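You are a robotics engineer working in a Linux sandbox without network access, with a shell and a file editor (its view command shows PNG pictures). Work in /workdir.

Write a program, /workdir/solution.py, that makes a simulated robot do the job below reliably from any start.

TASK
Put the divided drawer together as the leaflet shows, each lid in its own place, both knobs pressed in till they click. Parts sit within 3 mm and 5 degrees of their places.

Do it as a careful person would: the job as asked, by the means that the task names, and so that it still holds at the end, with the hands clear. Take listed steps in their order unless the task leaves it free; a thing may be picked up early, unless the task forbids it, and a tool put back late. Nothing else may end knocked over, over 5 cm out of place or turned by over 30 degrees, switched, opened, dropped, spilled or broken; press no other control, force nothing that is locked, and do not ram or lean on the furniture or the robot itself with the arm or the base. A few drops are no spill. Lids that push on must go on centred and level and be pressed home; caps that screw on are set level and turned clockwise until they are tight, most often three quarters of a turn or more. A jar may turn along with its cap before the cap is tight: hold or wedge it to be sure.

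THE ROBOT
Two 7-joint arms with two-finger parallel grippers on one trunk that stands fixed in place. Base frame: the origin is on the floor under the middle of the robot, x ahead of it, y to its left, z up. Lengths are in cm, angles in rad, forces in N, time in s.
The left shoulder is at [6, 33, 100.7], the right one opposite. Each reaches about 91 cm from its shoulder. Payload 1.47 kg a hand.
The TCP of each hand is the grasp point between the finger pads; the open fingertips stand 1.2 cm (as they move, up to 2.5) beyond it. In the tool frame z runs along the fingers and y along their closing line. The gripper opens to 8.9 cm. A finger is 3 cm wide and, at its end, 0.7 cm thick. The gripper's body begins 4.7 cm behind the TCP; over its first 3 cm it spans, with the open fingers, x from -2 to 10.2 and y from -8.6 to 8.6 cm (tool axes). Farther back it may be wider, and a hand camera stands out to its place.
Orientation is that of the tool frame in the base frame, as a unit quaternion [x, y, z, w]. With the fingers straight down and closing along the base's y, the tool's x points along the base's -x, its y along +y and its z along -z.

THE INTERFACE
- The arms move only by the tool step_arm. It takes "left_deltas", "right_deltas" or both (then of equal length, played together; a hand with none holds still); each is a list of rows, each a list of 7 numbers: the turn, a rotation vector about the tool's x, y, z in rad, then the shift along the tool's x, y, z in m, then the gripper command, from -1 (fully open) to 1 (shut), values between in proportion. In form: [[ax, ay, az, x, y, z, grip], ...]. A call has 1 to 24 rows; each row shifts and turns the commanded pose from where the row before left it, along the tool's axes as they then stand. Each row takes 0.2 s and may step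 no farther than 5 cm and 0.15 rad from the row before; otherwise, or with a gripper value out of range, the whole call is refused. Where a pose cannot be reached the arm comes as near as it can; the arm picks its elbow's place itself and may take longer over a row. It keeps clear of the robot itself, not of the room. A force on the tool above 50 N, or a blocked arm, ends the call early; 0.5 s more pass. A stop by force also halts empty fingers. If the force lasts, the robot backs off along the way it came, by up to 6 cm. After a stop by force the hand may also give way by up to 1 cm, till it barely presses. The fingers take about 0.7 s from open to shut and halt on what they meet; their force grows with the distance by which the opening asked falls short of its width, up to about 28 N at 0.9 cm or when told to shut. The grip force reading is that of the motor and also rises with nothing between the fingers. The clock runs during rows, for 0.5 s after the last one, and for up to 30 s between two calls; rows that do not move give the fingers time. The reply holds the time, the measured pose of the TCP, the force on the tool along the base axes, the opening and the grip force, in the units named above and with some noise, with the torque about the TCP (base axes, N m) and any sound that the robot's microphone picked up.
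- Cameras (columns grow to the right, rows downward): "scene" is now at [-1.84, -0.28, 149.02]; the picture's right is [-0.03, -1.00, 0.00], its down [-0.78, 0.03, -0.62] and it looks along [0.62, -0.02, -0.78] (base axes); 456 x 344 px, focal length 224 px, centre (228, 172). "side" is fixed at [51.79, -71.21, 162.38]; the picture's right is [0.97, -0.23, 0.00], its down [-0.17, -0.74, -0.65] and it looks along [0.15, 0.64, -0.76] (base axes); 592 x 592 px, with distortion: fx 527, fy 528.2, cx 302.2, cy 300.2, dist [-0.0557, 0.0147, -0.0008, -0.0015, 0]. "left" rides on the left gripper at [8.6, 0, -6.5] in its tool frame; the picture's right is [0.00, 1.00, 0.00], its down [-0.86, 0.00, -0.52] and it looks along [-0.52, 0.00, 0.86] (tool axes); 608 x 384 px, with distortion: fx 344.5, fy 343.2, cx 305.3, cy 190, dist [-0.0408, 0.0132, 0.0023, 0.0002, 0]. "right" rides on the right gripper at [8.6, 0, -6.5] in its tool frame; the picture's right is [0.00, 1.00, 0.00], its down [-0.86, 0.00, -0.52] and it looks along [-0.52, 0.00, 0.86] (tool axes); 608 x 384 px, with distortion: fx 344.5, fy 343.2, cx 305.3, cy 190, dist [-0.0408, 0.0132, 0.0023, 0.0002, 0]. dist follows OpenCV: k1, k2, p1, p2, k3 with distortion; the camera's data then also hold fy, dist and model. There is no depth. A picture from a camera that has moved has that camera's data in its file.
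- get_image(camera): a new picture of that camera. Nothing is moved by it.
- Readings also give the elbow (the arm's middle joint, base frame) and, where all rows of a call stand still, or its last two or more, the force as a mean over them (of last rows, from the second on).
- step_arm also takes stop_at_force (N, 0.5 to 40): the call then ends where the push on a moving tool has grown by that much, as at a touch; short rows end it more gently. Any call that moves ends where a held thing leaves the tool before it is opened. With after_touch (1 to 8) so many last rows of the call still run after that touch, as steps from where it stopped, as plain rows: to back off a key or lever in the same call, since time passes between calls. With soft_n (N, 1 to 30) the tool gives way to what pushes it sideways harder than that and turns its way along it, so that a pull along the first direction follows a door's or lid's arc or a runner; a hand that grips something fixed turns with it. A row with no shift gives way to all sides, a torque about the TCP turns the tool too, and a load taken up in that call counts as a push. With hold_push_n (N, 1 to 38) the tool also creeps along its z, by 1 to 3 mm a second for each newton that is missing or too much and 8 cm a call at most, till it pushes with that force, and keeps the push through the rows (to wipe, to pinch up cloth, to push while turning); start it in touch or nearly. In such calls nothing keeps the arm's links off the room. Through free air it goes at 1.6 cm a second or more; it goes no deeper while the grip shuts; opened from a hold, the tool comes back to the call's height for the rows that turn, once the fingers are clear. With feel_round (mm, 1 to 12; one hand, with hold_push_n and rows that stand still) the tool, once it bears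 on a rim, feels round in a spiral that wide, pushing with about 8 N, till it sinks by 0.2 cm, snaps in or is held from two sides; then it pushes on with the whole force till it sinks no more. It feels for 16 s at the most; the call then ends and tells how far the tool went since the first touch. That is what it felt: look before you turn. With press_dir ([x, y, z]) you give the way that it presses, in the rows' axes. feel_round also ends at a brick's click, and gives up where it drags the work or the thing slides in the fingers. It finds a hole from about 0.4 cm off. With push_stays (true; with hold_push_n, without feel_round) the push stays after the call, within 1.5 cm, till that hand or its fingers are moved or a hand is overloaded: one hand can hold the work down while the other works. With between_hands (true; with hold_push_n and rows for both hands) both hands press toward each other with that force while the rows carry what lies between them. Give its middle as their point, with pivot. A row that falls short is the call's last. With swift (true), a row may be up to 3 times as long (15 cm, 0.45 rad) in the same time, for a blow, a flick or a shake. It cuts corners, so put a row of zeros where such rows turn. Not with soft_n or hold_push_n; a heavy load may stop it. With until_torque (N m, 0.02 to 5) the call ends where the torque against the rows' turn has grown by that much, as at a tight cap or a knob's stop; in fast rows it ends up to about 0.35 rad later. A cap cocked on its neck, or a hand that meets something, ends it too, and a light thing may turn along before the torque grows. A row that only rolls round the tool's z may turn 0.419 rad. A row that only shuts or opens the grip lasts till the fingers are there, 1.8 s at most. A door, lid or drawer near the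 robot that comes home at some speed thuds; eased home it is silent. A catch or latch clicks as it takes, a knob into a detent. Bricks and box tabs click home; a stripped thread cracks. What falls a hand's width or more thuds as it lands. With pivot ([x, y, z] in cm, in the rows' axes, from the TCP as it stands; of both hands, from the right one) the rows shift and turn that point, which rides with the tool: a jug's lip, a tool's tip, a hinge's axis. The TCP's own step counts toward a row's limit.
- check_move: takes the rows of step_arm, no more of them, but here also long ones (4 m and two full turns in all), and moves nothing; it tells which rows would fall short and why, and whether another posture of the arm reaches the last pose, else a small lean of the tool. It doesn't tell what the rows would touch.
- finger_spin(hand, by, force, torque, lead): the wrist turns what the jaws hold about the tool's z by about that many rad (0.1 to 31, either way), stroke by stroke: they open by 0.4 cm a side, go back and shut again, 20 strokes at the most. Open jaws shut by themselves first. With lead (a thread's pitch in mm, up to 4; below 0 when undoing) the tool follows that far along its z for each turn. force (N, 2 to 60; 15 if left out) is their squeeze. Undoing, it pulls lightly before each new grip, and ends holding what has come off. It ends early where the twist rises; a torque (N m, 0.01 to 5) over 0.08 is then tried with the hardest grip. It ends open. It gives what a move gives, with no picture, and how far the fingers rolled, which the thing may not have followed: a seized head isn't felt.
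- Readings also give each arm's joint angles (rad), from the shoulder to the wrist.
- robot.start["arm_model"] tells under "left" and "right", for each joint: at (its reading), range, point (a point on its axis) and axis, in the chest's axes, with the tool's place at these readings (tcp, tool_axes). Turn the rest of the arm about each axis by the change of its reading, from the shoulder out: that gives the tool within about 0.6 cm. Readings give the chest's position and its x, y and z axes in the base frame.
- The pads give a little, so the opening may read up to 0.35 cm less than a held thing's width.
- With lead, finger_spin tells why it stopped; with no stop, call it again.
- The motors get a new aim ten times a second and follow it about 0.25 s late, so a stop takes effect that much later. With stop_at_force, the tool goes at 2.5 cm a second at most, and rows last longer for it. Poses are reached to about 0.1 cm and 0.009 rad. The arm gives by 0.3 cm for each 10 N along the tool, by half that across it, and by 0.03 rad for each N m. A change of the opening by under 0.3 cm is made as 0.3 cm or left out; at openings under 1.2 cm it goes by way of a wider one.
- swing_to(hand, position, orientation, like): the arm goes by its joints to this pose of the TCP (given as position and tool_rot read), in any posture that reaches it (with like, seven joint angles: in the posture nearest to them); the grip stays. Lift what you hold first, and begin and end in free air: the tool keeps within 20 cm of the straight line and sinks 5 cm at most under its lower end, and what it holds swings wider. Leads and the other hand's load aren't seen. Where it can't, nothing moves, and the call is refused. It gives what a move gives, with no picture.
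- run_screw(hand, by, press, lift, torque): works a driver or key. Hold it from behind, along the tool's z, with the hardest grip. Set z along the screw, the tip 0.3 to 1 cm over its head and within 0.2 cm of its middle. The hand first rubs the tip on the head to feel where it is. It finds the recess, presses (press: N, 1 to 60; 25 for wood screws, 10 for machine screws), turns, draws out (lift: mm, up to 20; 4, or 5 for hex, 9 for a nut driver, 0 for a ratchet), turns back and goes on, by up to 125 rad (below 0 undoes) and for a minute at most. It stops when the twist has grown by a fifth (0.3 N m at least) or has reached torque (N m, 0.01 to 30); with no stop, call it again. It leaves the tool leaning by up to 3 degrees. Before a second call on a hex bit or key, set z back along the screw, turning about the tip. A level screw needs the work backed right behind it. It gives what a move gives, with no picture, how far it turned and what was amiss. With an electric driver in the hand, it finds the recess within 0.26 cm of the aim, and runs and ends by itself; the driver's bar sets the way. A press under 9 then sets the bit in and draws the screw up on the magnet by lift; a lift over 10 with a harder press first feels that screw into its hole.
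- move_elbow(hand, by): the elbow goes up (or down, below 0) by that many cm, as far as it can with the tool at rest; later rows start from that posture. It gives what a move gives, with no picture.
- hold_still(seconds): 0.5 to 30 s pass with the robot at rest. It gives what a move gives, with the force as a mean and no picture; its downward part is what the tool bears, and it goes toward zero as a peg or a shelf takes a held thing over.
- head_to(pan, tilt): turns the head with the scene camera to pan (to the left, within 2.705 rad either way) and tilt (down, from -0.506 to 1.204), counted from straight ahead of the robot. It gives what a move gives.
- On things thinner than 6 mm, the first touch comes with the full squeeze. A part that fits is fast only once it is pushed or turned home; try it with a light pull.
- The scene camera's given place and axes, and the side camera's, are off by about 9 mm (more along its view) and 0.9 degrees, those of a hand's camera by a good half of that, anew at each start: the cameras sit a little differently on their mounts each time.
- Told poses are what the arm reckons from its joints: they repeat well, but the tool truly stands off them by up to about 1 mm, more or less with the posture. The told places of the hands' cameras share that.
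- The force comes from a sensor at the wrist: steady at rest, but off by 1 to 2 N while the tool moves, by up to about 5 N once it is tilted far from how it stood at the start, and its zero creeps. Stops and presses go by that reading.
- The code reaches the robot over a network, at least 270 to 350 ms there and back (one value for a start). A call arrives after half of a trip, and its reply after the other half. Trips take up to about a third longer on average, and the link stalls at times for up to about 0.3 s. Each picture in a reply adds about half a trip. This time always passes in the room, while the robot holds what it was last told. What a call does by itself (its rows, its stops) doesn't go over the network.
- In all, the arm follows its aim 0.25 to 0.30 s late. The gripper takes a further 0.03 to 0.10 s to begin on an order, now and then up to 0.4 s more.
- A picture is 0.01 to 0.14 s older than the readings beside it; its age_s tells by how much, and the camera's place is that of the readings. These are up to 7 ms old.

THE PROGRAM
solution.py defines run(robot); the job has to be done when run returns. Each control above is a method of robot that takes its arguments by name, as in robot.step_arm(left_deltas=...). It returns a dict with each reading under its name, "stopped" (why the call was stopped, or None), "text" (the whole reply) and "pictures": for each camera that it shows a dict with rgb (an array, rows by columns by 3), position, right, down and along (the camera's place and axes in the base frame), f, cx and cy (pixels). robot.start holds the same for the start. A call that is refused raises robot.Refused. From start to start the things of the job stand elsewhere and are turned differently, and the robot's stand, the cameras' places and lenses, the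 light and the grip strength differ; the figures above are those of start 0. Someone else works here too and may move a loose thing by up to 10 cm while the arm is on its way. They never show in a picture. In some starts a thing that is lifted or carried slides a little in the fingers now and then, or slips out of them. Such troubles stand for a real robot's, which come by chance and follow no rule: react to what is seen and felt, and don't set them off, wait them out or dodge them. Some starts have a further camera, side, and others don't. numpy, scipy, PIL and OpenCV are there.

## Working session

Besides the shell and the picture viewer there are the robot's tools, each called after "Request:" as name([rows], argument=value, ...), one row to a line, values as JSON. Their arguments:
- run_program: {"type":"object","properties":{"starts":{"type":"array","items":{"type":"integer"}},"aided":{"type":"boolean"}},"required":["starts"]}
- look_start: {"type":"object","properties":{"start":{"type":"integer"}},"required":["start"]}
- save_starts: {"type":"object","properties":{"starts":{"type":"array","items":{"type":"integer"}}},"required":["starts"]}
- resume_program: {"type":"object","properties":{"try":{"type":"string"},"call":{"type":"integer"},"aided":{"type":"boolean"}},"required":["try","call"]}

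Start 0 reads:
time_s: 0.0
left_position: [34.13, 61.45, 105.12]
left_tool_rot: [0.0, 1.0, -0.001, 0.001]
left_ft_force: [0.0, 0.0, 0.0]
left_wrist_torque: [0.0, 0.0, 0.0]
left_gripper_width: 8.88
left_grasp_force: 0.0
left_joint angles: [-0.684, -0.269, -0.094, 2.077, -0.024, 1.333, 2.372]
left_elbow: [3.61, 31.7, 130.3]
right_position: [41.57, -20.38, 106.12]
right_tool_rot: [0.001, 1.0, 0.0, 0.0]
right_ft_force: [0.0, 0.0, 0.0]
right_wrist_torque: [0.0, 0.0, 0.0]
right_gripper_width: 8.88
right_grasp_force: 0.0
right_joint angles: [1.581, -0.681, -0.902, 2.084, -0.517, 1.527, -2.313]
right_elbow: [10.3, -48.9, 125.51]
chest position: [-0.02, 0.01, 100.68]
chest axes: [[1.0, -0.0002, 0.0], [0.0002, 1.0, 0.0], [0.0, 0.0, 1.0]]
head pan, tilt: [-0.033, 0.897]
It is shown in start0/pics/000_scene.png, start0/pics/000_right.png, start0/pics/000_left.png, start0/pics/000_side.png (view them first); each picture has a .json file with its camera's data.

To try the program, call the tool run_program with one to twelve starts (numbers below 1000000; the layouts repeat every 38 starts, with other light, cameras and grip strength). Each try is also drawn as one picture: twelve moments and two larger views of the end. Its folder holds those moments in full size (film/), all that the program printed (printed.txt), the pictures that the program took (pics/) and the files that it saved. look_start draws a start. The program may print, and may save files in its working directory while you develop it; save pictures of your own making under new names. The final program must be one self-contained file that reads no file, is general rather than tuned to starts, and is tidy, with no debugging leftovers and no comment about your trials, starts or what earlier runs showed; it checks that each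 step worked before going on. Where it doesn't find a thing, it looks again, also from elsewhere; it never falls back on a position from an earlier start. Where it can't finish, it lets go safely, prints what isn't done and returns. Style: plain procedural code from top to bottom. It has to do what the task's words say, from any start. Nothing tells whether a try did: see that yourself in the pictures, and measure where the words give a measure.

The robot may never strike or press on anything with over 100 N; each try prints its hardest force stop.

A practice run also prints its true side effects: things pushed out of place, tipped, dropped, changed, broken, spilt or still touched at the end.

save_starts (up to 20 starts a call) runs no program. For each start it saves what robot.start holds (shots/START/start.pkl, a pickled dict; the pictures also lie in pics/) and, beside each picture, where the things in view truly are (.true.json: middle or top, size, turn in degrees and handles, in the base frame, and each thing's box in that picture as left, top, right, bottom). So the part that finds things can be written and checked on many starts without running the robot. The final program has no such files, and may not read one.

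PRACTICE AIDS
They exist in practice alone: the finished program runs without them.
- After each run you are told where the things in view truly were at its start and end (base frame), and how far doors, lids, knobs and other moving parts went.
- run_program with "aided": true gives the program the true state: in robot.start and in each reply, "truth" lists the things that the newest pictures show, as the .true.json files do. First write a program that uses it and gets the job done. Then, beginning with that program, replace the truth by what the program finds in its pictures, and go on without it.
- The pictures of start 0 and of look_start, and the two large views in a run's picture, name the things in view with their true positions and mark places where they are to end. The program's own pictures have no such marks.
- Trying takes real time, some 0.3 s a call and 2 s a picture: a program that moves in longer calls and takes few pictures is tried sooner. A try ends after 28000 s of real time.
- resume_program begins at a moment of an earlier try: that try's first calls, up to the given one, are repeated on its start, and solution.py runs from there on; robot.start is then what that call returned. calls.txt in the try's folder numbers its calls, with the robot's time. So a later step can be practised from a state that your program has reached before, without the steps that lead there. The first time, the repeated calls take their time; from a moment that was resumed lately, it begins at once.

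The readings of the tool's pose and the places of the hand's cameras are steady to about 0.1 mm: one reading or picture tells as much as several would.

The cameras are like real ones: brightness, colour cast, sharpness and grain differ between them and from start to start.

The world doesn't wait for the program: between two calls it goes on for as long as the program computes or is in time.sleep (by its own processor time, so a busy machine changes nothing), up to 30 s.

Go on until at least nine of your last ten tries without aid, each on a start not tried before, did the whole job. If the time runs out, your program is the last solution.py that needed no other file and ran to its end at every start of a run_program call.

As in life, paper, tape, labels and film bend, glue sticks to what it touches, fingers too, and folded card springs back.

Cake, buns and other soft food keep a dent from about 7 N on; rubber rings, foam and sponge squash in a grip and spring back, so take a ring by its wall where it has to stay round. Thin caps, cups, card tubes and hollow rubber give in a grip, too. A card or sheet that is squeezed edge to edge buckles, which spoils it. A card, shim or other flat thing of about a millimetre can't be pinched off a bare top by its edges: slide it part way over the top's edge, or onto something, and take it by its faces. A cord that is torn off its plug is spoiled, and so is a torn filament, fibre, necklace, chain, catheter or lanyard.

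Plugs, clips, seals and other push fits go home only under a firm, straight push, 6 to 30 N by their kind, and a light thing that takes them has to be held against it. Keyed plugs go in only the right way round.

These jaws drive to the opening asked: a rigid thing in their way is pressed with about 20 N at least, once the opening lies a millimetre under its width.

```bash
cd /workdir; ls -laR . | head -50; cat start0/pics/*.json; nproc; free -g
```

```text
.:
total 16
drwxr-xr-x  4 agent agent 4096 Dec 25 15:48 .
drwxr-xr-x 22 root  root  4096 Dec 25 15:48 ..
drwxr-xr-x  2 agent agent 4096 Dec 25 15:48 pics
drwxr-xr-x  3 agent agent 4096 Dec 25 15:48 start0

./pics:
total 8
drwxr-xr-x 2 agent agent 4096 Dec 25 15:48 .
drwxr-xr-x 4 agent agent 4096 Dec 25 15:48 ..

./start0:
total 12
drwxr-xr-x 3 agent agent 4096 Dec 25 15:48 .
drwxr-xr-x 4 agent agent 4096 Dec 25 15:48 ..
drwxr-xr-x 2 agent agent 4096 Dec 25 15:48 pics

./start0/pics:
total 1472
drwxr-xr-x 2 agent agent   4096 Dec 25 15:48 .
drwxr-xr-x 3 agent agent   4096 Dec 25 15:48 ..
-rw-r--r-- 1 agent agent    272 Jan  1  1970 000_left.json
-rw-r--r-- 1 agent agent 336459 Jan  1  1970 000_left.png
-rw-r--r-- 1 agent agent    267 Jan  1  1970 000_right.json
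-rw-r--r-- 1 agent agent 308399 Jan  1  1970 000_right.png
-rw-r--r-- 1 agent agent    197 Jan  1  1970 000_scene.json
-rw-r--r-- 1 agent agent 258767 Jan  1  1970 000_scene.png
-rw-r--r-- 1 agent agent    273 Jan  1  1970 000_side.json
-rw-r--r-- 1 agent agent 566216 Jan  1  1970 000_side.png
{"position": [25.47, 61.44, 111.56], "right": [0.0002, 1.0, -0.0012], "down": [0.8557, 0.0004, 0.5176], "along": [0.5176, -0.0012, -0.8557], "f": 344.5, "cx": 305.3, "cy": 190.0, "fy": 343.2, "dist": [-0.0408, 0.0132, 0.0023, 0.0002, 0], "model": "radial", "age_s": 0.023}{"position": [32.93, -20.36, 112.75], "right": [0.001, 1.0, 0.0006], "down": [0.8559, -0.0011, 0.5173], "along": [0.5173, 0.0, -0.8559], "f": 344.5, "cx": 305.3, "cy": 190.0, "fy": 343.2, "dist": [-0.0408, 0.0132, 0.0023, 0.0002, 0], "model": "radial", "age_s": 0.04}{"position": [-1.84, -0.28, 149.02], "right": [-0.0342, -0.9994, 0.0], "down": [-0.7812, 0.0267, -0.6237], "along": [0.6234, -0.0213, -0.7816], "f": 224.5, "cx": 228.0, "cy": 172.0, "age_s": 0.033}{"position": [51.79, -71.21, 162.38], "right": [0.974, -0.2264, 0.0], "down": [-0.1715, -0.7377, -0.653], "along": [0.1479, 0.636, -0.7574], "f": 527.0, "cx": 302.2, "cy": 300.2, "fy": 528.2, "dist": [-0.0557, 0.0147, -0.0008, -0.0015, 0], "model": "radial", "age_s": 0.06}2
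               total        used        free      shared  buff/cache   available
Mem:               3           0           3           0           0           3
Swap:              0           0           0
```

View /workdir/start0/pics/000_scene.png

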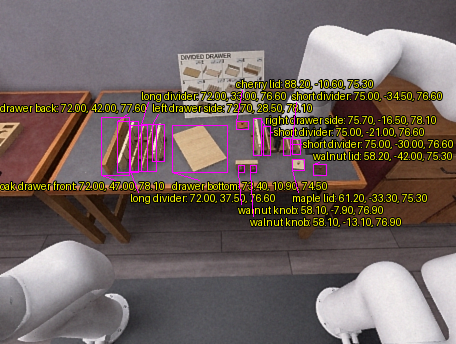

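View /workdir/start0/pics/000_right.png

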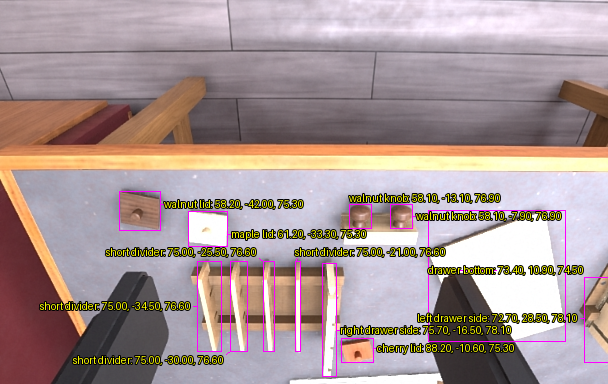

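View /workdir/start0/pics/000_left.png

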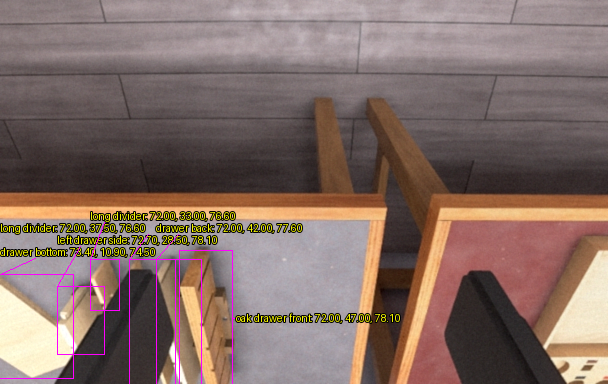

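View /workdir/start0/pics/000_side.png

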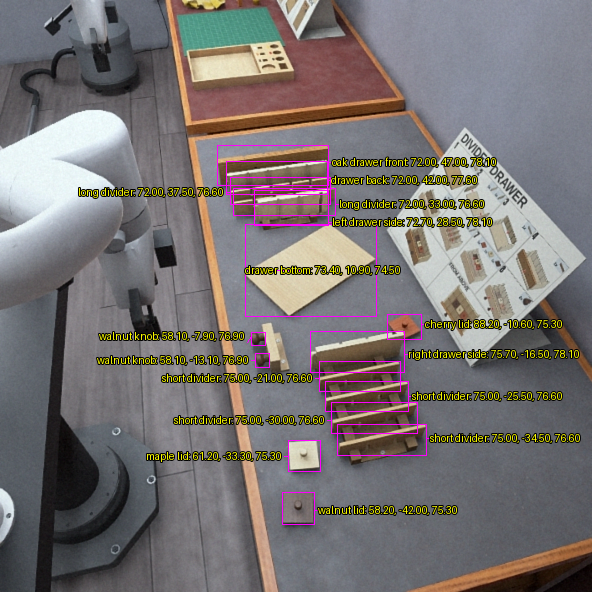

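Request:
save_starts(starts=[0,1,2,3,4,5,6,7,8,9,10,11,12,13,14,15,16,17,18,19])

```text
shots/0: start.pkl, pics/000_scene.true.json, pics/000_right.true.json, pics/000_left.true.json, pics/000_side.true.json
shots/1: start.pkl, pics/000_scene.true.json, pics/000_right.true.json, pics/000_left.true.json, pics/000_side.true.json
shots/2: start.pkl, pics/000_scene.true.json, pics/000_right.true.json, pics/000_left.true.json, pics/000_side.true.json
shots/3: start.pkl, pics/000_scene.true.json, pics/000_right.true.json, pics/000_left.true.json, pics/000_side.true.json
shots/4: start.pkl, pics/000_scene.true.json, pics/000_right.true.json, pics/000_left.true.json, pics/000_side.true.json
shots/5: start.pkl, pics/000_scene.true.json, pics/000_right.true.json, pics/000_left.true.json, pics/000_side.true.json
shots/6: start.pkl, pics/000_scene.true.json, pics/000_right.true.json, pics/000_left.true.json, pics/000_side.true.json
shots/7: start.pkl, pics/000_scene.true.json, pics/000_right.true.json, pics/000_left.true.json, pics/000_side.true.json
shots/8: start.pkl, pics/000_scene.true.json, pics/000_right.true.json, pics/000_left.true.json, pics/000_side.true.json
shots/9: start.pkl, pics/000_scene.true.json, pics/000_right.true.json, pics/000_left.true.json, pics/000_side.true.json
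shots/10: start.pkl, pics/000_scene.true.json, pics/000_right.true.json, pics/000_left.true.json, pics/000_side.true.json
shots/11: start.pkl, pics/000_scene.true.json, pics/000_right.true.json, pics/000_left.true.json, pics/000_side.true.json
shots/12: start.pkl, pics/000_scene.true.json, pics/000_right.true.json, pics/000_left.true.json, pics/000_side.true.json
shots/13: start.pkl, pics/000_scene.true.json, pics/000_right.true.json, pics/000_left.true.json, pics/000_side.true.json
shots/14: start.pkl, pics/000_scene.true.json, pics/000_right.true.json, pics/000_left.true.json, pics/000_side.true.json
shots/15: start.pkl, pics/000_scene.true.json, pics/000_right.true.json, pics/000_left.true.json, pics/000_side.true.json
shots/16: start.pkl, pics/000_scene.true.json, pics/000_right.true.json, pics/000_left.true.json, pics/000_side.true.json
shots/17: start.pkl, pics/000_scene.true.json, pics/000_right.true.json, pics/000_left.true.json, pics/000_side.true.json
shots/18: start.pkl, pics/000_scene.true.json, pics/000_right.true.json, pics/000_left.true.json, pics/000_side.true.json
shots/19: start.pkl, pics/000_scene.true.json, pics/000_right.true.json, pics/000_left.true.json, pics/000_side.true.json
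```

```bash
cd /workdir; ls -R shots/0; for f in shots/0/pics/000_side.true.json; do python3 -c "
import json,sys
d=json.load(open('$f'))
print(type(d))
for t in (d if isinstance(d,list) else d.items()): print(t)
"; done; python3 -c "
import pickle
d=pickle.load(open('shots/0/start.pkl','rb'))
for k,v in d.items():
    if k=='pictures':
        for c,p in v.items(): print(c,{a:(b if a!='rgb' else b.shape) for a,b in p.items()})
    else: print(k,':',v)
"; python3 -c "import numpy,scipy,cv2,PIL;print(numpy.__version__,scipy.__version__,cv2.__version__,PIL.__version__)"; python3 --version; pip list 2>/dev/null
```

```text
shots/0:
pics
start.pkl

shots/0/pics:
000_left.json
000_left.png
000_left.true.json
000_right.json
000_right.png
000_right.true.json
000_scene.json
000_scene.png
000_scene.true.json
000_side.json
000_side.png
000_side.true.json
<class 'dict'>
('time_s', 0.0)
('things', [{'name': 'drawer bottom', 'centre': [73.4, 10.9, 74.5], 'size': [26.3, 16.1, 1.0], 'yaw': 27.0, 'tilt': 0, 'foot_top_z': [74.0, 75.0], 'box': [245, 224, 376, 316]}, {'name': 'left drawer side', 'centre': [72.7, 28.5, 78.1], 'size': [1.1, 18.2, 7.0], 'yaw': -90.0, 'tilt': 0, 'foot_top_z': [74.6, 81.6], 'box': [254, 190, 328, 225]}, {'name': 'right drawer side', 'centre': [75.7, -16.5, 78.1], 'size': [1.1, 18.2, 7.0], 'yaw': -90.0, 'tilt': 0, 'foot_top_z': [74.6, 81.6], 'box': [310, 331, 404, 372]}, {'name': 'drawer back', 'centre': [72.0, 42.0, 77.6], 'size': [26.4, 1.1, 6.0], 'yaw': 0.0, 'tilt': 0, 'foot_top_z': [74.6, 80.6], 'box': [226, 161, 327, 194]}, {'name': 'oak drawer front', 'centre': [72.0, 47.0, 78.1], 'size': [29.8, 7.0, 1.8], 'yaw': 0.0, 'tilt': 90, 'foot_top_z': [74.6, 81.6], 'box': [217, 145, 328, 185]}, {'name': 'long divider', 'centre': [72.0, 37.5, 76.6], 'size': [26.1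, 0.6, 4.0], 'yaw': 0.0, 'tilt': 0, 'foot_top_z': [74.6, 78.6], 'box': [230, 177, 330, 204]}, {'name': 'long divider', 'centre': [72.0, 33.0, 76.6], 'size': [26.1, 0.6, 4.0], 'yaw': 0.0, 'tilt': 0, 'foot_top_z': [74.6, 78.6], 'box': [233, 188, 335, 215]}, {'name': 'short divider', 'centre': [75.0, -21.0, 76.6], 'size': [15.7, 0.6, 4.0], 'yaw': 0.0, 'tilt': 0, 'foot_top_z': [74.6, 78.6], 'box': [319, 361, 400, 391]}, {'name': 'short divider', 'centre': [75.0, -25.5, 76.6], 'size': [15.7, 0.6, 4.0], 'yaw': 0.0, 'tilt': 0, 'foot_top_z': [74.6, 78.6], 'box': [325, 381, 408, 411]}, {'name': 'short divider', 'centre': [75.0, -30.0, 76.6], 'size': [15.7, 0.6, 4.0], 'yaw': 0.0, 'tilt': 0, 'foot_top_z': [74.6, 78.6], 'box': [331, 402, 417, 433]}, {'name': 'short divider', 'centre': [75.0, -34.5, 76.6], 'size': [15.7, 0.6, 4.0], 'yaw': 0.0, 'tilt': 0, 'foot_top_z': [74.6, 78.6], 'box': [337, 424, 426, 455]}, {'name': 'walnut lid', 'centre': [58.2, -42.0, 75.3], 'size': [5.1, 5.1, 2.6], 'yaw': 77.0, 'tilt': 0, 'foot_top_z': [74.0, 76.6], 'box': [282, 492, 314, 524]}, {'name': 'maple lid', 'centre': [61.2, -33.3, 75.3], 'size': [5.1, 5.1, 2.6], 'yaw': 172.0, 'tilt': 0, 'foot_top_z': [74.0, 76.6], 'box': [288, 440, 320, 471]}, {'name': 'cherry lid', 'centre': [88.2, -10.6, 75.3], 'size': [5.1, 5.1, 2.6], 'yaw': 14.0, 'tilt': 0, 'foot_top_z': [74.0, 76.6], 'box': [387, 314, 421, 339]}, {'name': 'walnut knob', 'centre': [58.1, -7.9, 76.9], 'size': [2.6, 2.6, 3.7], 'yaw': -90.0, 'tilt': 96, 'foot_top_z': [75.3, 78.4], 'box': [251, 332, 265, 345]}, {'name': 'walnut knob', 'centre': [58.1, -13.1, 76.9], 'size': [2.6, 2.6, 3.7], 'yaw': -90.0, 'tilt': 96, 'foot_top_z': [75.3, 78.4], 'box': [255, 353, 269, 367]}])
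stopped : None
text : time_s: 0.0
left_position: [34.13, 61.45, 105.12]
left_tool_rot: [0.0, 1.0, -0.001, 0.001]
left_ft_force: [0.0, 0.0, 0.0]
left_wrist_torque: [0.0, 0.0, 0.0]
left_gripper_width: 8.88
left_grasp_force: 0.0
left_joint angles: [-0.684, -0.269, -0.094, 2.077, -0.024, 1.333, 2.372]
left_elbow: [3.61, 31.7, 130.3]
right_position: [41.57, -20.38, 106.12]
right_tool_rot: [0.001, 1.0, 0.0, 0.0]
right_ft_force: [0.0, 0.0, 0.0]
right_wrist_torque: [0.0, 0.0, 0.0]
right_gripper_width: 8.88
right_grasp_force: 0.0
right_joint angles: [1.581, -0.681, -0.902, 2.084, -0.517, 1.527, -2.313]
right_elbow: [10.3, -48.9, 125.51]
chest position: [-0.02, 0.01, 100.68]
chest axes: [[1.0, -0.0002, 0.0], [0.0002, 1.0, 0.0], [0.0, 0.0, 1.0]]
head pan, tilt: [-0.033, 0.897]
time_s : 0.0
left_position : [34.13, 61.45, 105.12]
left_tool_rot : [0.0, 1.0, -0.001, 0.001]
left_ft_force : [0.0, 0.0, 0.0]
left_wrist_torque : [0.0, 0.0, 0.0]
left_gripper_width : 8.88
left_grasp_force : 0.0
left_joint angles : [-0.684, -0.269, -0.094, 2.077, -0.024, 1.333, 2.372]
left_elbow : [3.61, 31.7, 130.3]
right_position : [41.57, -20.38, 106.12]
right_tool_rot : [0.001, 1.0, 0.0, 0.0]
right_ft_force : [0.0, 0.0, 0.0]
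right_wrist_torque : [0.0, 0.0, 0.0]
right_gripper_width : 8.88
right_grasp_force : 0.0
right_joint angles : [1.581, -0.681, -0.902, 2.084, -0.517, 1.527, -2.313]
right_elbow : [10.3, -48.9, 125.51]
chest position : [-0.02, 0.01, 100.68]
chest axes : [[1.0, -0.0002, 0.0], [0.0002, 1.0, 0.0], [0.0, 0.0, 1.0]]
head pan, tilt : [-0.033, 0.897]
scene {'position': array([ -1.84,  -0.28, 149.02]), 'right': array([-0.0342, -0.9994,  0.    ]), 'down': array([-0.7812,  0.0267, -0.6237]), 'along': array([ 0.6234, -0.0213, -0.7816]), 'f': 224.5, 'cx': 228.0, 'cy': 172.0, 'age_s': 0.033, 'rgb': (344, 456, 3)}
right {'position': array([ 32.93, -20.36, 112.75]), 'right': array([1.e-03, 1.e+00, 6.e-04]), 'down': array([ 0.8559, -0.0011,  0.5173]), 'along': array([ 0.5173,  0.    , -0.8559]), 'f': 344.5, 'cx': 305.3, 'cy': 190.0, 'fy': 343.2, 'dist': array([-0.0408,  0.0132,  0.0023,  0.0002,  0.    ]), 'model': 'radial', 'age_s': 0.04, 'rgb': (384, 608, 3)}
left {'position': array([ 25.47,  61.44, 111.56]), 'right': array([ 2.0e-04,  1.0e+00, -1.2e-03]), 'down': array([8.557e-01, 4.000e-04, 5.176e-01]), 'along': array([ 0.5176, -0.0012, -0.8557]), 'f': 344.5, 'cx': 305.3, 'cy': 190.0, 'fy': 343.2, 'dist': array([-0.0408,  0.0132,  0.0023,  0.0002,  0.    ]), 'model': 'radial', 'age_s': 0.023, 'rgb': (384, 608, 3)}
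side {'position': array([ 51.79, -71.21, 162.38]), 'right': array([ 0.974 , -0.2264,  0.    ]), 'down': array([-0.1715, -0.7377, -0.653 ]), 'along': array([ 0.1479,  0.636 , -0.7574]), 'f': 527.0, 'cx': 302.2, 'cy': 300.2, 'fy': 528.2, 'dist': array([-0.0557,  0.0147, -0.0008, -0.0015,  0.    ]), 'model': 'radial', 'age_s': 0.06, 'rgb': (592, 592, 3)}
arm_model : {'left': {'at': [-0.68347, -0.26861, -0.09495, 2.07659, -0.02443, 1.33273, 2.37243], 'range': [[-3.05433, 3.05433], [-2.02458, 2.05949], [-3.05433, 3.05433], [-0.05236, 3.15905], [-3.05433, 3.05433], [-1.65806, 3.10669], [-3.05433, 3.05433]], 'point': [[6.0, 33.0, 0.0], [6.0, 33.0, 0.0], [-0.03, 28.09, 28.25], [3.56, 31.66, 29.64], [28.66, 56.22, 29.08], [28.66, 56.22, 29.08], [34.13, 61.49, 19.38]], 'axis': [[0.0, 0.0, -1.0], [-0.6315, 0.7754, 0.0], [0.2058, 0.1676, -0.9641], [-0.6995, 0.7142, -0.0252], [-0.6984, -0.6757, 0.236], [-0.6956, 0.7184, -0.0014], [-0.0009, 0.0011, 1.0]], 'slides': [False, False, False, False, False, False, False], 'tcp': [34.14, 61.48, 4.4], 'tool_axes': [[-1.0, 0.0, -0.0009], [0.0, 1.0, -0.0011], [0.0009, -0.0011, -1.0]]}, 'right': {'at': [1.58162, -0.6805, -0.90164, 2.0848, -0.51627, 1.52769, -2.31169], 'range': [[-3.05433, 3.05433], [-2.02458, 2.05949], [-3.05433, 3.05433], [-0.05236, 3.15905], [-3.05433, 3.05433], [-1.65806, 3.10669], [-3.05433, 3.05433]], 'point': [[6.0, -33.0, 0.0], [6.0, -33.0, 0.0], [6.2, -51.43, 22.77], [10.29, -48.86, 24.82], [36.42, -26.0, 30.11], [36.42, -26.0, 30.11], [41.56, -20.39, 20.41]], 'axis': [[0.0, 0.0, 1.0], [-0.9999, -0.0108, 0.0], [0.0068, -0.6291, 0.7773], [-0.6269, 0.6029, 0.4934], [0.675, 0.7366, -0.0423], [-0.7372, 0.6756, 0.0003], [0.0003, 0.0007, -1.0]], 'slides': [False, False, False, False, False, False, False], 'tcp': [41.57, -20.38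, 5.43], 'tool_axes': [[-1.0, 0.0009, -0.0003], [0.0009, 1.0, 0.0007], [0.0003, 0.0007, -1.0]]}}
2.3.5 1.16.1 4.12.0 12.3.0
Python 3.13.15
```

Request:
save_starts(starts=[20,21,22,23,24,25,26,27,28,29,30,31,32,33,34,35,36,37])

```text
shots/20: start.pkl, pics/000_scene.true.json, pics/000_right.true.json, pics/000_left.true.json, pics/000_side.true.json
shots/21: start.pkl, pics/000_scene.true.json, pics/000_right.true.json, pics/000_left.true.json, pics/000_side.true.json
shots/22: start.pkl, pics/000_scene.true.json, pics/000_right.true.json, pics/000_left.true.json, pics/000_side.true.json
shots/23: start.pkl, pics/000_scene.true.json, pics/000_right.true.json, pics/000_left.true.json, pics/000_side.true.json
shots/24: start.pkl, pics/000_scene.true.json, pics/000_right.true.json, pics/000_left.true.json, pics/000_side.true.json
shots/25: start.pkl, pics/000_scene.true.json, pics/000_right.true.json, pics/000_left.true.json, pics/000_side.true.json
shots/26: start.pkl, pics/000_scene.true.json, pics/000_right.true.json, pics/000_left.true.json, pics/000_side.true.json
shots/27: start.pkl, pics/000_scene.true.json, pics/000_right.true.json, pics/000_left.true.json, pics/000_side.true.json
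shots/28: start.pkl, pics/000_scene.true.json, pics/000_right.true.json, pics/000_left.true.json, pics/000_side.true.json
shots/29: start.pkl, pics/000_scene.true.json, pics/000_right.true.json, pics/000_left.true.json, pics/000_side.true.json
shots/30: start.pkl, pics/000_scene.true.json, pics/000_right.true.json, pics/000_left.true.json, pics/000_side.true.json
shots/31: start.pkl, pics/000_scene.true.json, pics/000_right.true.json, pics/000_left.true.json, pics/000_side.true.json
shots/32: start.pkl, pics/000_scene.true.json, pics/000_right.true.json, pics/000_left.true.json, pics/000_side.true.json
shots/33: start.pkl, pics/000_scene.true.json, pics/000_right.true.json, pics/000_left.true.json, pics/000_side.true.json
shots/34: start.pkl, pics/000_scene.true.json, pics/000_right.true.json, pics/000_left.true.json, pics/000_side.true.json
shots/35: start.pkl, pics/000_scene.true.json, pics/000_right.true.json, pics/000_left.true.json, pics/000_side.true.json
shots/36: start.pkl, pics/000_scene.true.json, pics/000_right.true.json, pics/000_left.true.json, pics/000_side.true.json
shots/37: start.pkl, pics/000_scene.true.json, pics/000_right.true.json, pics/000_left.true.json, pics/000_side.true.json
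```

```bash
cd /workdir; mkdir -p dev v; cat > dev/truth.py <<'E'
import json,glob,pickle
def truth(s):
    T=[]
    for f in sorted(glob.glob(f'/workdir/shots/{s}/pics/*.true.json')):
        for t in json.load(open(f))['things']:
            if not any(u['name']==t['name'] and u['centre']==t['centre'] for u in T): T.append(t)
    return T
def start(s): return pickle.load(open(f'/workdir/shots/{s}/start.pkl','rb'))
E
python3 -c "
import sys; sys.path.insert(0,'dev')
from truth import *
for s in range(0,8):
    d=start(s)
    print('---',s,list(d['pictures']),d['left_position'],d['right_position'],d['chest position'])
    for t in sorted(truth(s),key=lambda t:t['name']): print('  ',t['name'],t['centre'],t['size'],t['yaw'],t['tilt'],t['foot_top_z'], {k:v for k,v in t.items() if k not in ('name','centre','size','yaw','tilt','foot_top_z','box')} or '')
"
python3 -c "
from PIL import Image
im=Image.open('shots/0/pics/000_side.png').crop((380,120,592,380)).resize((1060,1300),Image.LANCZOS); im.save('v/a.png')
"
```

```text
--- 0 ['scene', 'right', 'left', 'side'] [34.13, 61.45, 105.12] [41.57, -20.38, 106.12] [-0.02, 0.01, 100.68]
   cherry lid [88.2, -10.6, 75.3] [5.1, 5.1, 2.6] 14.0 0 [74.0, 76.6] 
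   drawer back [72.0, 42.0, 77.6] [26.4, 1.1, 6.0] 0.0 0 [74.6, 80.6] 
   drawer bottom [73.4, 10.9, 74.5] [26.3, 16.1, 1.0] 27.0 0 [74.0, 75.0] 
   left drawer side [72.7, 28.5, 78.1] [1.1, 18.2, 7.0] -90.0 0 [74.6, 81.6] 
   long divider [72.0, 37.5, 76.6] [26.1, 0.6, 4.0] 0.0 0 [74.6, 78.6] 
   long divider [72.0, 33.0, 76.6] [26.1, 0.6, 4.0] 0.0 0 [74.6, 78.6] 
   maple lid [61.2, -33.3, 75.3] [5.1, 5.1, 2.6] 172.0 0 [74.0, 76.6] 
   oak drawer front [72.0, 47.0, 78.1] [29.8, 7.0, 1.8] 0.0 90 [74.6, 81.6] 
   right drawer side [75.7, -16.5, 78.1] [1.1, 18.2, 7.0] -90.0 0 [74.6, 81.6] 
   short divider [75.0, -21.0, 76.6] [15.7, 0.6, 4.0] 0.0 0 [74.6, 78.6] 
   short divider [75.0, -25.5, 76.6] [15.7, 0.6, 4.0] 0.0 0 [74.6, 78.6] 
   short divider [75.0, -30.0, 76.6] [15.7, 0.6, 4.0] 0.0 0 [74.6, 78.6] 
   short divider [75.0, -34.5, 76.6] [15.7, 0.6, 4.0] 0.0 0 [74.6, 78.6] 
   walnut knob [58.1, -7.9, 76.9] [2.6, 2.6, 3.7] -90.0 96 [75.3, 78.4] 
   walnut knob [58.1, -13.1, 76.9] [2.6, 2.6, 3.7] -90.0 96 [75.3, 78.4] 
   walnut lid [58.2, -42.0, 75.3] [5.1, 5.1, 2.6] 77.0 0 [74.0, 76.6] 
--- 1 ['scene', 'right', 'left', 'side'] [43.23, 16.48, 101.03] [57.23, -23.17, 99.32] [0.02, 0.02, 100.7]
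   cherry lid [53.2, -41.2, 75.3] [5.1, 5.1, 2.6] 24.0 0 [74.0, 76.6] 
   drawer back [57.0, 42.0, 77.6] [26.4, 1.1, 6.0] 0.0 0 [74.6, 80.6] 
   drawer bottom [55.5, 7.3, 74.5] [26.3, 16.1, 1.0] -68.0 0 [74.0, 75.0] 
   left drawer side [57.7, 28.5, 78.1] [1.1, 18.2, 7.0] -90.0 0 [74.6, 81.6] 
   long divider [57.0, 37.5, 76.6] [26.1, 0.6, 4.0] 0.0 0 [74.6, 78.6] 
   long divider [57.0, 33.0, 76.6] [26.1, 0.6, 4.0] 0.0 0 [74.6, 78.6] 
   maple lid [44.4, -36.1, 75.3] [5.1, 5.1, 2.6] -10.0 0 [74.0, 76.6] 
   oak drawer front [57.0, 47.0, 78.1] [29.8, 7.0, 1.8] 0.0 90 [74.6, 81.6] 
   right drawer side [60.7, -16.5, 78.1] [1.1, 18.2, 7.0] -90.0 0 [74.6, 81.6] 
   short divider [60.0, -21.0, 76.6] [15.7, 0.6, 4.0] 0.0 0 [74.6, 78.6] 
   short divider [60.0, -25.5, 76.6] [15.7, 0.6, 4.0] 0.0 0 [74.6, 78.6] 
   short divider [60.0, -30.0, 76.6] [15.7, 0.6, 4.0] 0.0 0 [74.6, 78.6] 
   short divider [60.0, -34.5, 76.6] [15.7, 0.6, 4.0] 0.0 0 [74.6, 78.6] 
   walnut knob [43.1, -7.9, 76.9] [2.6, 2.6, 3.7] -90.0 96 [75.3, 78.4] 
   walnut knob [43.1, -13.1, 76.9] [2.6, 2.6, 3.7] -90.0 96 [75.3, 78.4] 
   walnut lid [74.0, -42.7, 75.3] [5.1, 5.1, 2.6] -168.0 0 [74.0, 76.6] 
--- 2 ['scene', 'right', 'left', 'side'] [46.76, 17.96, 105.99] [55.99, -27.92, 99.76] [-0.01, -0.01, 100.7]
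   cherry lid [47.9, -25.0, 75.3] [5.1, 5.1, 2.6] -100.0 0 [74.0, 76.6] 
   drawer back [62.0, 42.0, 77.6] [26.4, 1.1, 6.0] 0.0 0 [74.6, 80.6] 
   drawer bottom [63.7, 2.1, 74.5] [26.3, 16.1, 1.0] 122.0 0 [74.0, 75.0] 
   left drawer side [62.7, 28.5, 78.1] [1.1, 18.2, 7.0] -90.0 0 [74.6, 81.6] 
   long divider [62.0, 37.5, 76.6] [26.1, 0.6, 4.0] 0.0 0 [74.6, 78.6] 
   long divider [62.0, 33.0, 76.6] [26.1, 0.6, 4.0] 0.0 0 [74.6, 78.6] 
   maple lid [72.0, -45.9, 75.3] [5.1, 5.1, 2.6] -22.0 0 [74.0, 76.6] 
   oak drawer front [62.0, 47.0, 78.1] [29.8, 7.0, 1.8] 0.0 90 [74.6, 81.6] 
   right drawer side [65.7, -16.5, 78.1] [1.1, 18.2, 7.0] -90.0 0 [74.6, 81.6] 
   short divider [65.0, -21.0, 76.6] [15.7, 0.6, 4.0] 0.0 0 [74.6, 78.6] 
   short divider [65.0, -25.5, 76.6] [15.7, 0.6, 4.0] 0.0 0 [74.6, 78.6] 
   short divider [65.0, -30.0, 76.6] [15.7, 0.6, 4.0] 0.0 0 [74.6, 78.6] 
   short divider [65.0, -34.5, 76.6] [15.7, 0.6, 4.0] 0.0 0 [74.6, 78.6] 
   walnut knob [48.1, -7.9, 76.9] [2.6, 2.6, 3.7] -90.0 96 [75.3, 78.4] 
   walnut knob [48.1, -13.1, 76.9] [2.6, 2.6, 3.7] -90.0 96 [75.3, 78.4] 
   walnut lid [55.1, -42.7, 75.3] [5.1, 5.1, 2.6] 47.0 0 [74.0, 76.6] 
--- 3 ['scene', 'right', 'left', 'side'] [53.76, 32.59, 98.27] [48.39, -62.43, 102.87] [0.01, -0.01, 100.7]
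   cherry lid [55.8, 20.5, 75.3] [5.1, 5.1, 2.6] -113.0 0 [74.0, 76.6] 
   drawer back [67.0, 52.0, 77.6] [26.4, 1.1, 6.0] 0.0 0 [74.6, 80.6] 
   drawer bottom [73.5, 14.7, 74.5] [26.3, 16.1, 1.0] -92.0 0 [74.0, 75.0] 
   left drawer side [67.7, 38.5, 78.1] [1.1, 18.2, 7.0] -90.0 0 [74.6, 81.6] 
   long divider [67.0, 47.5, 76.6] [26.1, 0.6, 4.0] 0.0 0 [74.6, 78.6] 
   long divider [67.0, 43.0, 76.6] [26.1, 0.6, 4.0] 0.0 0 [74.6, 78.6] 
   maple lid [71.9, -32.5, 75.3] [5.1, 5.1, 2.6] 29.0 0 [74.0, 76.6] 
   oak drawer front [67.0, 57.0, 78.1] [29.8, 7.0, 1.8] 0.0 90 [74.6, 81.6] 
   right drawer side [70.7, -6.5, 78.1] [1.1, 18.2, 7.0] -90.0 0 [74.6, 81.6] 
   short divider [70.0, -11.0, 76.6] [15.7, 0.6, 4.0] 0.0 0 [74.6, 78.6] 
   short divider [70.0, -15.5, 76.6] [15.7, 0.6, 4.0] 0.0 0 [74.6, 78.6] 
   short divider [70.0, -20.0, 76.6] [15.7, 0.6, 4.0] 0.0 0 [74.6, 78.6] 
   short divider [70.0, -24.5, 76.6] [15.7, 0.6, 4.0] 0.0 0 [74.6, 78.6] 
   walnut knob [53.1, 2.1, 76.9] [2.6, 2.6, 3.7] -90.0 96 [75.3, 78.4] 
   walnut knob [53.1, -3.1, 76.9] [2.6, 2.6, 3.7] -90.0 96 [75.3, 78.4] 
   walnut lid [57.9, -33.8, 75.3] [5.1, 5.1, 2.6] -39.0 0 [74.0, 76.6] 
--- 4 ['scene', 'right', 'left', 'side'] [33.26, 62.42, 102.85] [43.87, -14.79, 106.08] [-0.0, 0.01, 100.69]
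   cherry lid [64.0, -10.2, 75.3] [5.1, 5.1, 2.6] 28.0 0 [74.0, 76.6] 
   drawer back [67.0, 42.0, 77.6] [26.4, 1.1, 6.0] 0.0 0 [74.6, 80.6] 
   drawer bottom [67.1, 12.2, 74.5] [26.3, 16.1, 1.0] 173.0 0 [74.0, 75.0] 
   left drawer side [67.7, 28.5, 78.1] [1.1, 18.2, 7.0] -90.0 0 [74.6, 81.6] 
   long divider [67.0, 37.5, 76.6] [26.1, 0.6, 4.0] 0.0 0 [74.6, 78.6] 
   long divider [67.0, 33.0, 76.6] [26.1, 0.6, 4.0] 0.0 0 [74.6, 78.6] 
   maple lid [55.7, -23.8, 75.3] [5.1, 5.1, 2.6] -139.0 0 [74.0, 76.6] 
   oak drawer front [67.0, 47.0, 78.1] [29.8, 7.0, 1.8] 0.0 90 [74.6, 81.6] 
   right drawer side [70.7, -16.5, 78.1] [1.1, 18.2, 7.0] -90.0 0 [74.6, 81.6] 
   short divider [70.0, -21.0, 76.6] [15.7, 0.6, 4.0] 0.0 0 [74.6, 78.6] 
   short divider [70.0, -25.5, 76.6] [15.7, 0.6, 4.0] 0.0 0 [74.6, 78.6] 
   short divider [70.0, -30.0, 76.6] [15.7, 0.6, 4.0] 0.0 0 [74.6, 78.6] 
   short divider [70.0, -34.5, 76.6] [15.7, 0.6, 4.0] 0.0 0 [74.6, 78.6] 
   walnut knob [53.1, -7.9, 76.9] [2.6, 2.6, 3.7] -90.0 96 [75.3, 78.4] 
   walnut knob [53.1, -13.1, 76.9] [2.6, 2.6, 3.7] -90.0 96 [75.3, 78.4] 
   walnut lid [74.9, -43.3, 75.3] [5.1, 5.1, 2.6] 6.0 0 [74.0, 76.6] 
--- 5 ['scene', 'right', 'left', 'side'] [41.11, 21.25, 105.03] [44.72, -11.92, 99.2] [0.01, 0.01, 100.68]
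   cherry lid [59.5, -15.1, 75.3] [5.1, 5.1, 2.6] 149.0 0 [74.0, 76.6] 
   drawer back [72.0, 47.0, 77.6] [26.4, 1.1, 6.0] 0.0 0 [74.6, 80.6] 
   drawer bottom [71.1, 12.6, 74.5] [26.3, 16.1, 1.0] 141.0 0 [74.0, 75.0] 
   left drawer side [72.7, 33.5, 78.1] [1.1, 18.2, 7.0] -90.0 0 [74.6, 81.6] 
   long divider [72.0, 42.5, 76.6] [26.1, 0.6, 4.0] 0.0 0 [74.6, 78.6] 
   long divider [72.0, 38.0, 76.6] [26.1, 0.6, 4.0] 0.0 0 [74.6, 78.6] 
   maple lid [58.6, -36.1, 75.3] [5.1, 5.1, 2.6] 59.0 0 [74.0, 76.6] 
   oak drawer front [72.0, 52.0, 78.1] [29.8, 7.0, 1.8] 0.0 90 [74.6, 81.6] 
   right drawer side [75.7, -11.5, 78.1] [1.1, 18.2, 7.0] -90.0 0 [74.6, 81.6] 
   short divider [75.0, -16.0, 76.6] [15.7, 0.6, 4.0] 0.0 0 [74.6, 78.6] 
   short divider [75.0, -20.5, 76.6] [15.7, 0.6, 4.0] 0.0 0 [74.6, 78.6] 
   short divider [75.0, -25.0, 76.6] [15.7, 0.6, 4.0] 0.0 0 [74.6, 78.6] 
   short divider [75.0, -29.5, 76.6] [15.7, 0.6, 4.0] 0.0 0 [74.6, 78.6] 
   walnut knob [58.1, -2.9, 76.9] [2.6, 2.6, 3.7] -90.0 96 [75.3, 78.4] 
   walnut knob [58.1, -8.1, 76.9] [2.6, 2.6, 3.7] -90.0 96 [75.3, 78.4] 
   walnut lid [57.3, -24.6, 75.3] [5.1, 5.1, 2.6] -66.0 0 [74.0, 76.6] 
--- 6 ['scene', 'right', 'left', 'side'] [41.68, 20.18, 102.29] [48.08, -22.79, 99.12] [-0.0, -0.0, 100.7]
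   cherry lid [56.0, -20.8, 75.3] [5.1, 5.1, 2.6] -61.0 0 [74.0, 76.6] 
   drawer back [67.0, 42.0, 77.6] [26.4, 1.1, 6.0] 0.0 0 [74.6, 80.6] 
   drawer bottom [62.4, 5.2, 74.5] [26.3, 16.1, 1.0] 150.0 0 [74.0, 75.0] 
   left drawer side [67.7, 28.5, 78.1] [1.1, 18.2, 7.0] -90.0 0 [74.6, 81.6] 
   long divider [67.0, 37.5, 76.6] [26.1, 0.6, 4.0] 0.0 0 [74.6, 78.6] 
   long divider [67.0, 33.0, 76.6] [26.1, 0.6, 4.0] 0.0 0 [74.6, 78.6] 
   maple lid [75.4, -40.8, 75.3] [5.1, 5.1, 2.6] -161.0 0 [74.0, 76.6] 
   oak drawer front [67.0, 47.0, 78.1] [29.8, 7.0, 1.8] 0.0 90 [74.6, 81.6] 
   right drawer side [70.7, -16.5, 78.1] [1.1, 18.2, 7.0] -90.0 0 [74.6, 81.6] 
   short divider [70.0, -21.0, 76.6] [15.7, 0.6, 4.0] 0.0 0 [74.6, 78.6] 
   short divider [70.0, -25.5, 76.6] [15.7, 0.6, 4.0] 0.0 0 [74.6, 78.6] 
   short divider [70.0, -30.0, 76.6] [15.7, 0.6, 4.0] 0.0 0 [74.6, 78.6] 
   short divider [70.0, -34.5, 76.6] [15.7, 0.6, 4.0] 0.0 0 [74.6, 78.6] 
   walnut knob [53.1, -7.9, 76.9] [2.6, 2.6, 3.7] -90.0 96 [75.3, 78.4] 
   walnut knob [53.1, -13.1, 76.9] [2.6, 2.6, 3.7] -90.0 96 [75.3, 78.4] 
   walnut lid [55.9, -38.8, 75.3] [5.1, 5.1, 2.6] -104.0 0 [74.0, 76.6] 
--- 7 ['scene', 'right', 'left', 'side'] [44.66, 12.23, 105.23] [39.83, -23.58, 105.89] [-0.0, -0.01, 100.71]
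   cherry lid [77.0, 6.7, 75.3] [5.1, 5.1, 2.6] 78.0 0 [74.0, 76.6] 
   drawer back [62.0, 37.0, 77.6] [26.4, 1.1, 6.0] 0.0 0 [74.6, 80.6] 
   drawer bottom [55.1, 2.4, 74.5] [26.3, 16.1, 1.0] 124.0 0 [74.0, 75.0] 
   left drawer side [62.7, 23.5, 78.1] [1.1, 18.2, 7.0] -90.0 0 [74.6, 81.6] 
   long divider [62.0, 32.5, 76.6] [26.1, 0.6, 4.0] 0.0 0 [74.6, 78.6] 
   long divider [62.0, 28.0, 76.6] [26.1, 0.6, 4.0] 0.0 0 [74.6, 78.6] 
   maple lid [47.3, -33.5, 75.3] [5.1, 5.1, 2.6] 67.0 0 [74.0, 76.6] 
   oak drawer front [62.0, 42.0, 78.1] [29.8, 7.0, 1.8] 0.0 90 [74.6, 81.6] 
   right drawer side [65.7, -21.5, 78.1] [1.1, 18.2, 7.0] -90.0 0 [74.6, 81.6] 
   short divider [65.0, -26.0, 76.6] [15.7, 0.6, 4.0] 0.0 0 [74.6, 78.6] 
   short divider [65.0, -30.5, 76.6] [15.7, 0.6, 4.0] 0.0 0 [74.6, 78.6] 
   short divider [65.0, -35.0, 76.6] [15.7, 0.6, 4.0] 0.0 0 [74.6, 78.6] 
   short divider [65.0, -39.5, 76.6] [15.7, 0.6, 4.0] 0.0 0 [74.6, 78.6] 
   walnut knob [48.1, -12.9, 76.9] [2.6, 2.6, 3.7] -90.0 96 [75.3, 78.4] 
   walnut knob [48.1, -18.1, 76.9] [2.6, 2.6, 3.7] -90.0 96 [75.3, 78.4] 
   walnut lid [64.4, -51.2, 75.3] [5.1, 5.1, 2.6] -74.0 0 [74.0, 76.6] 
```

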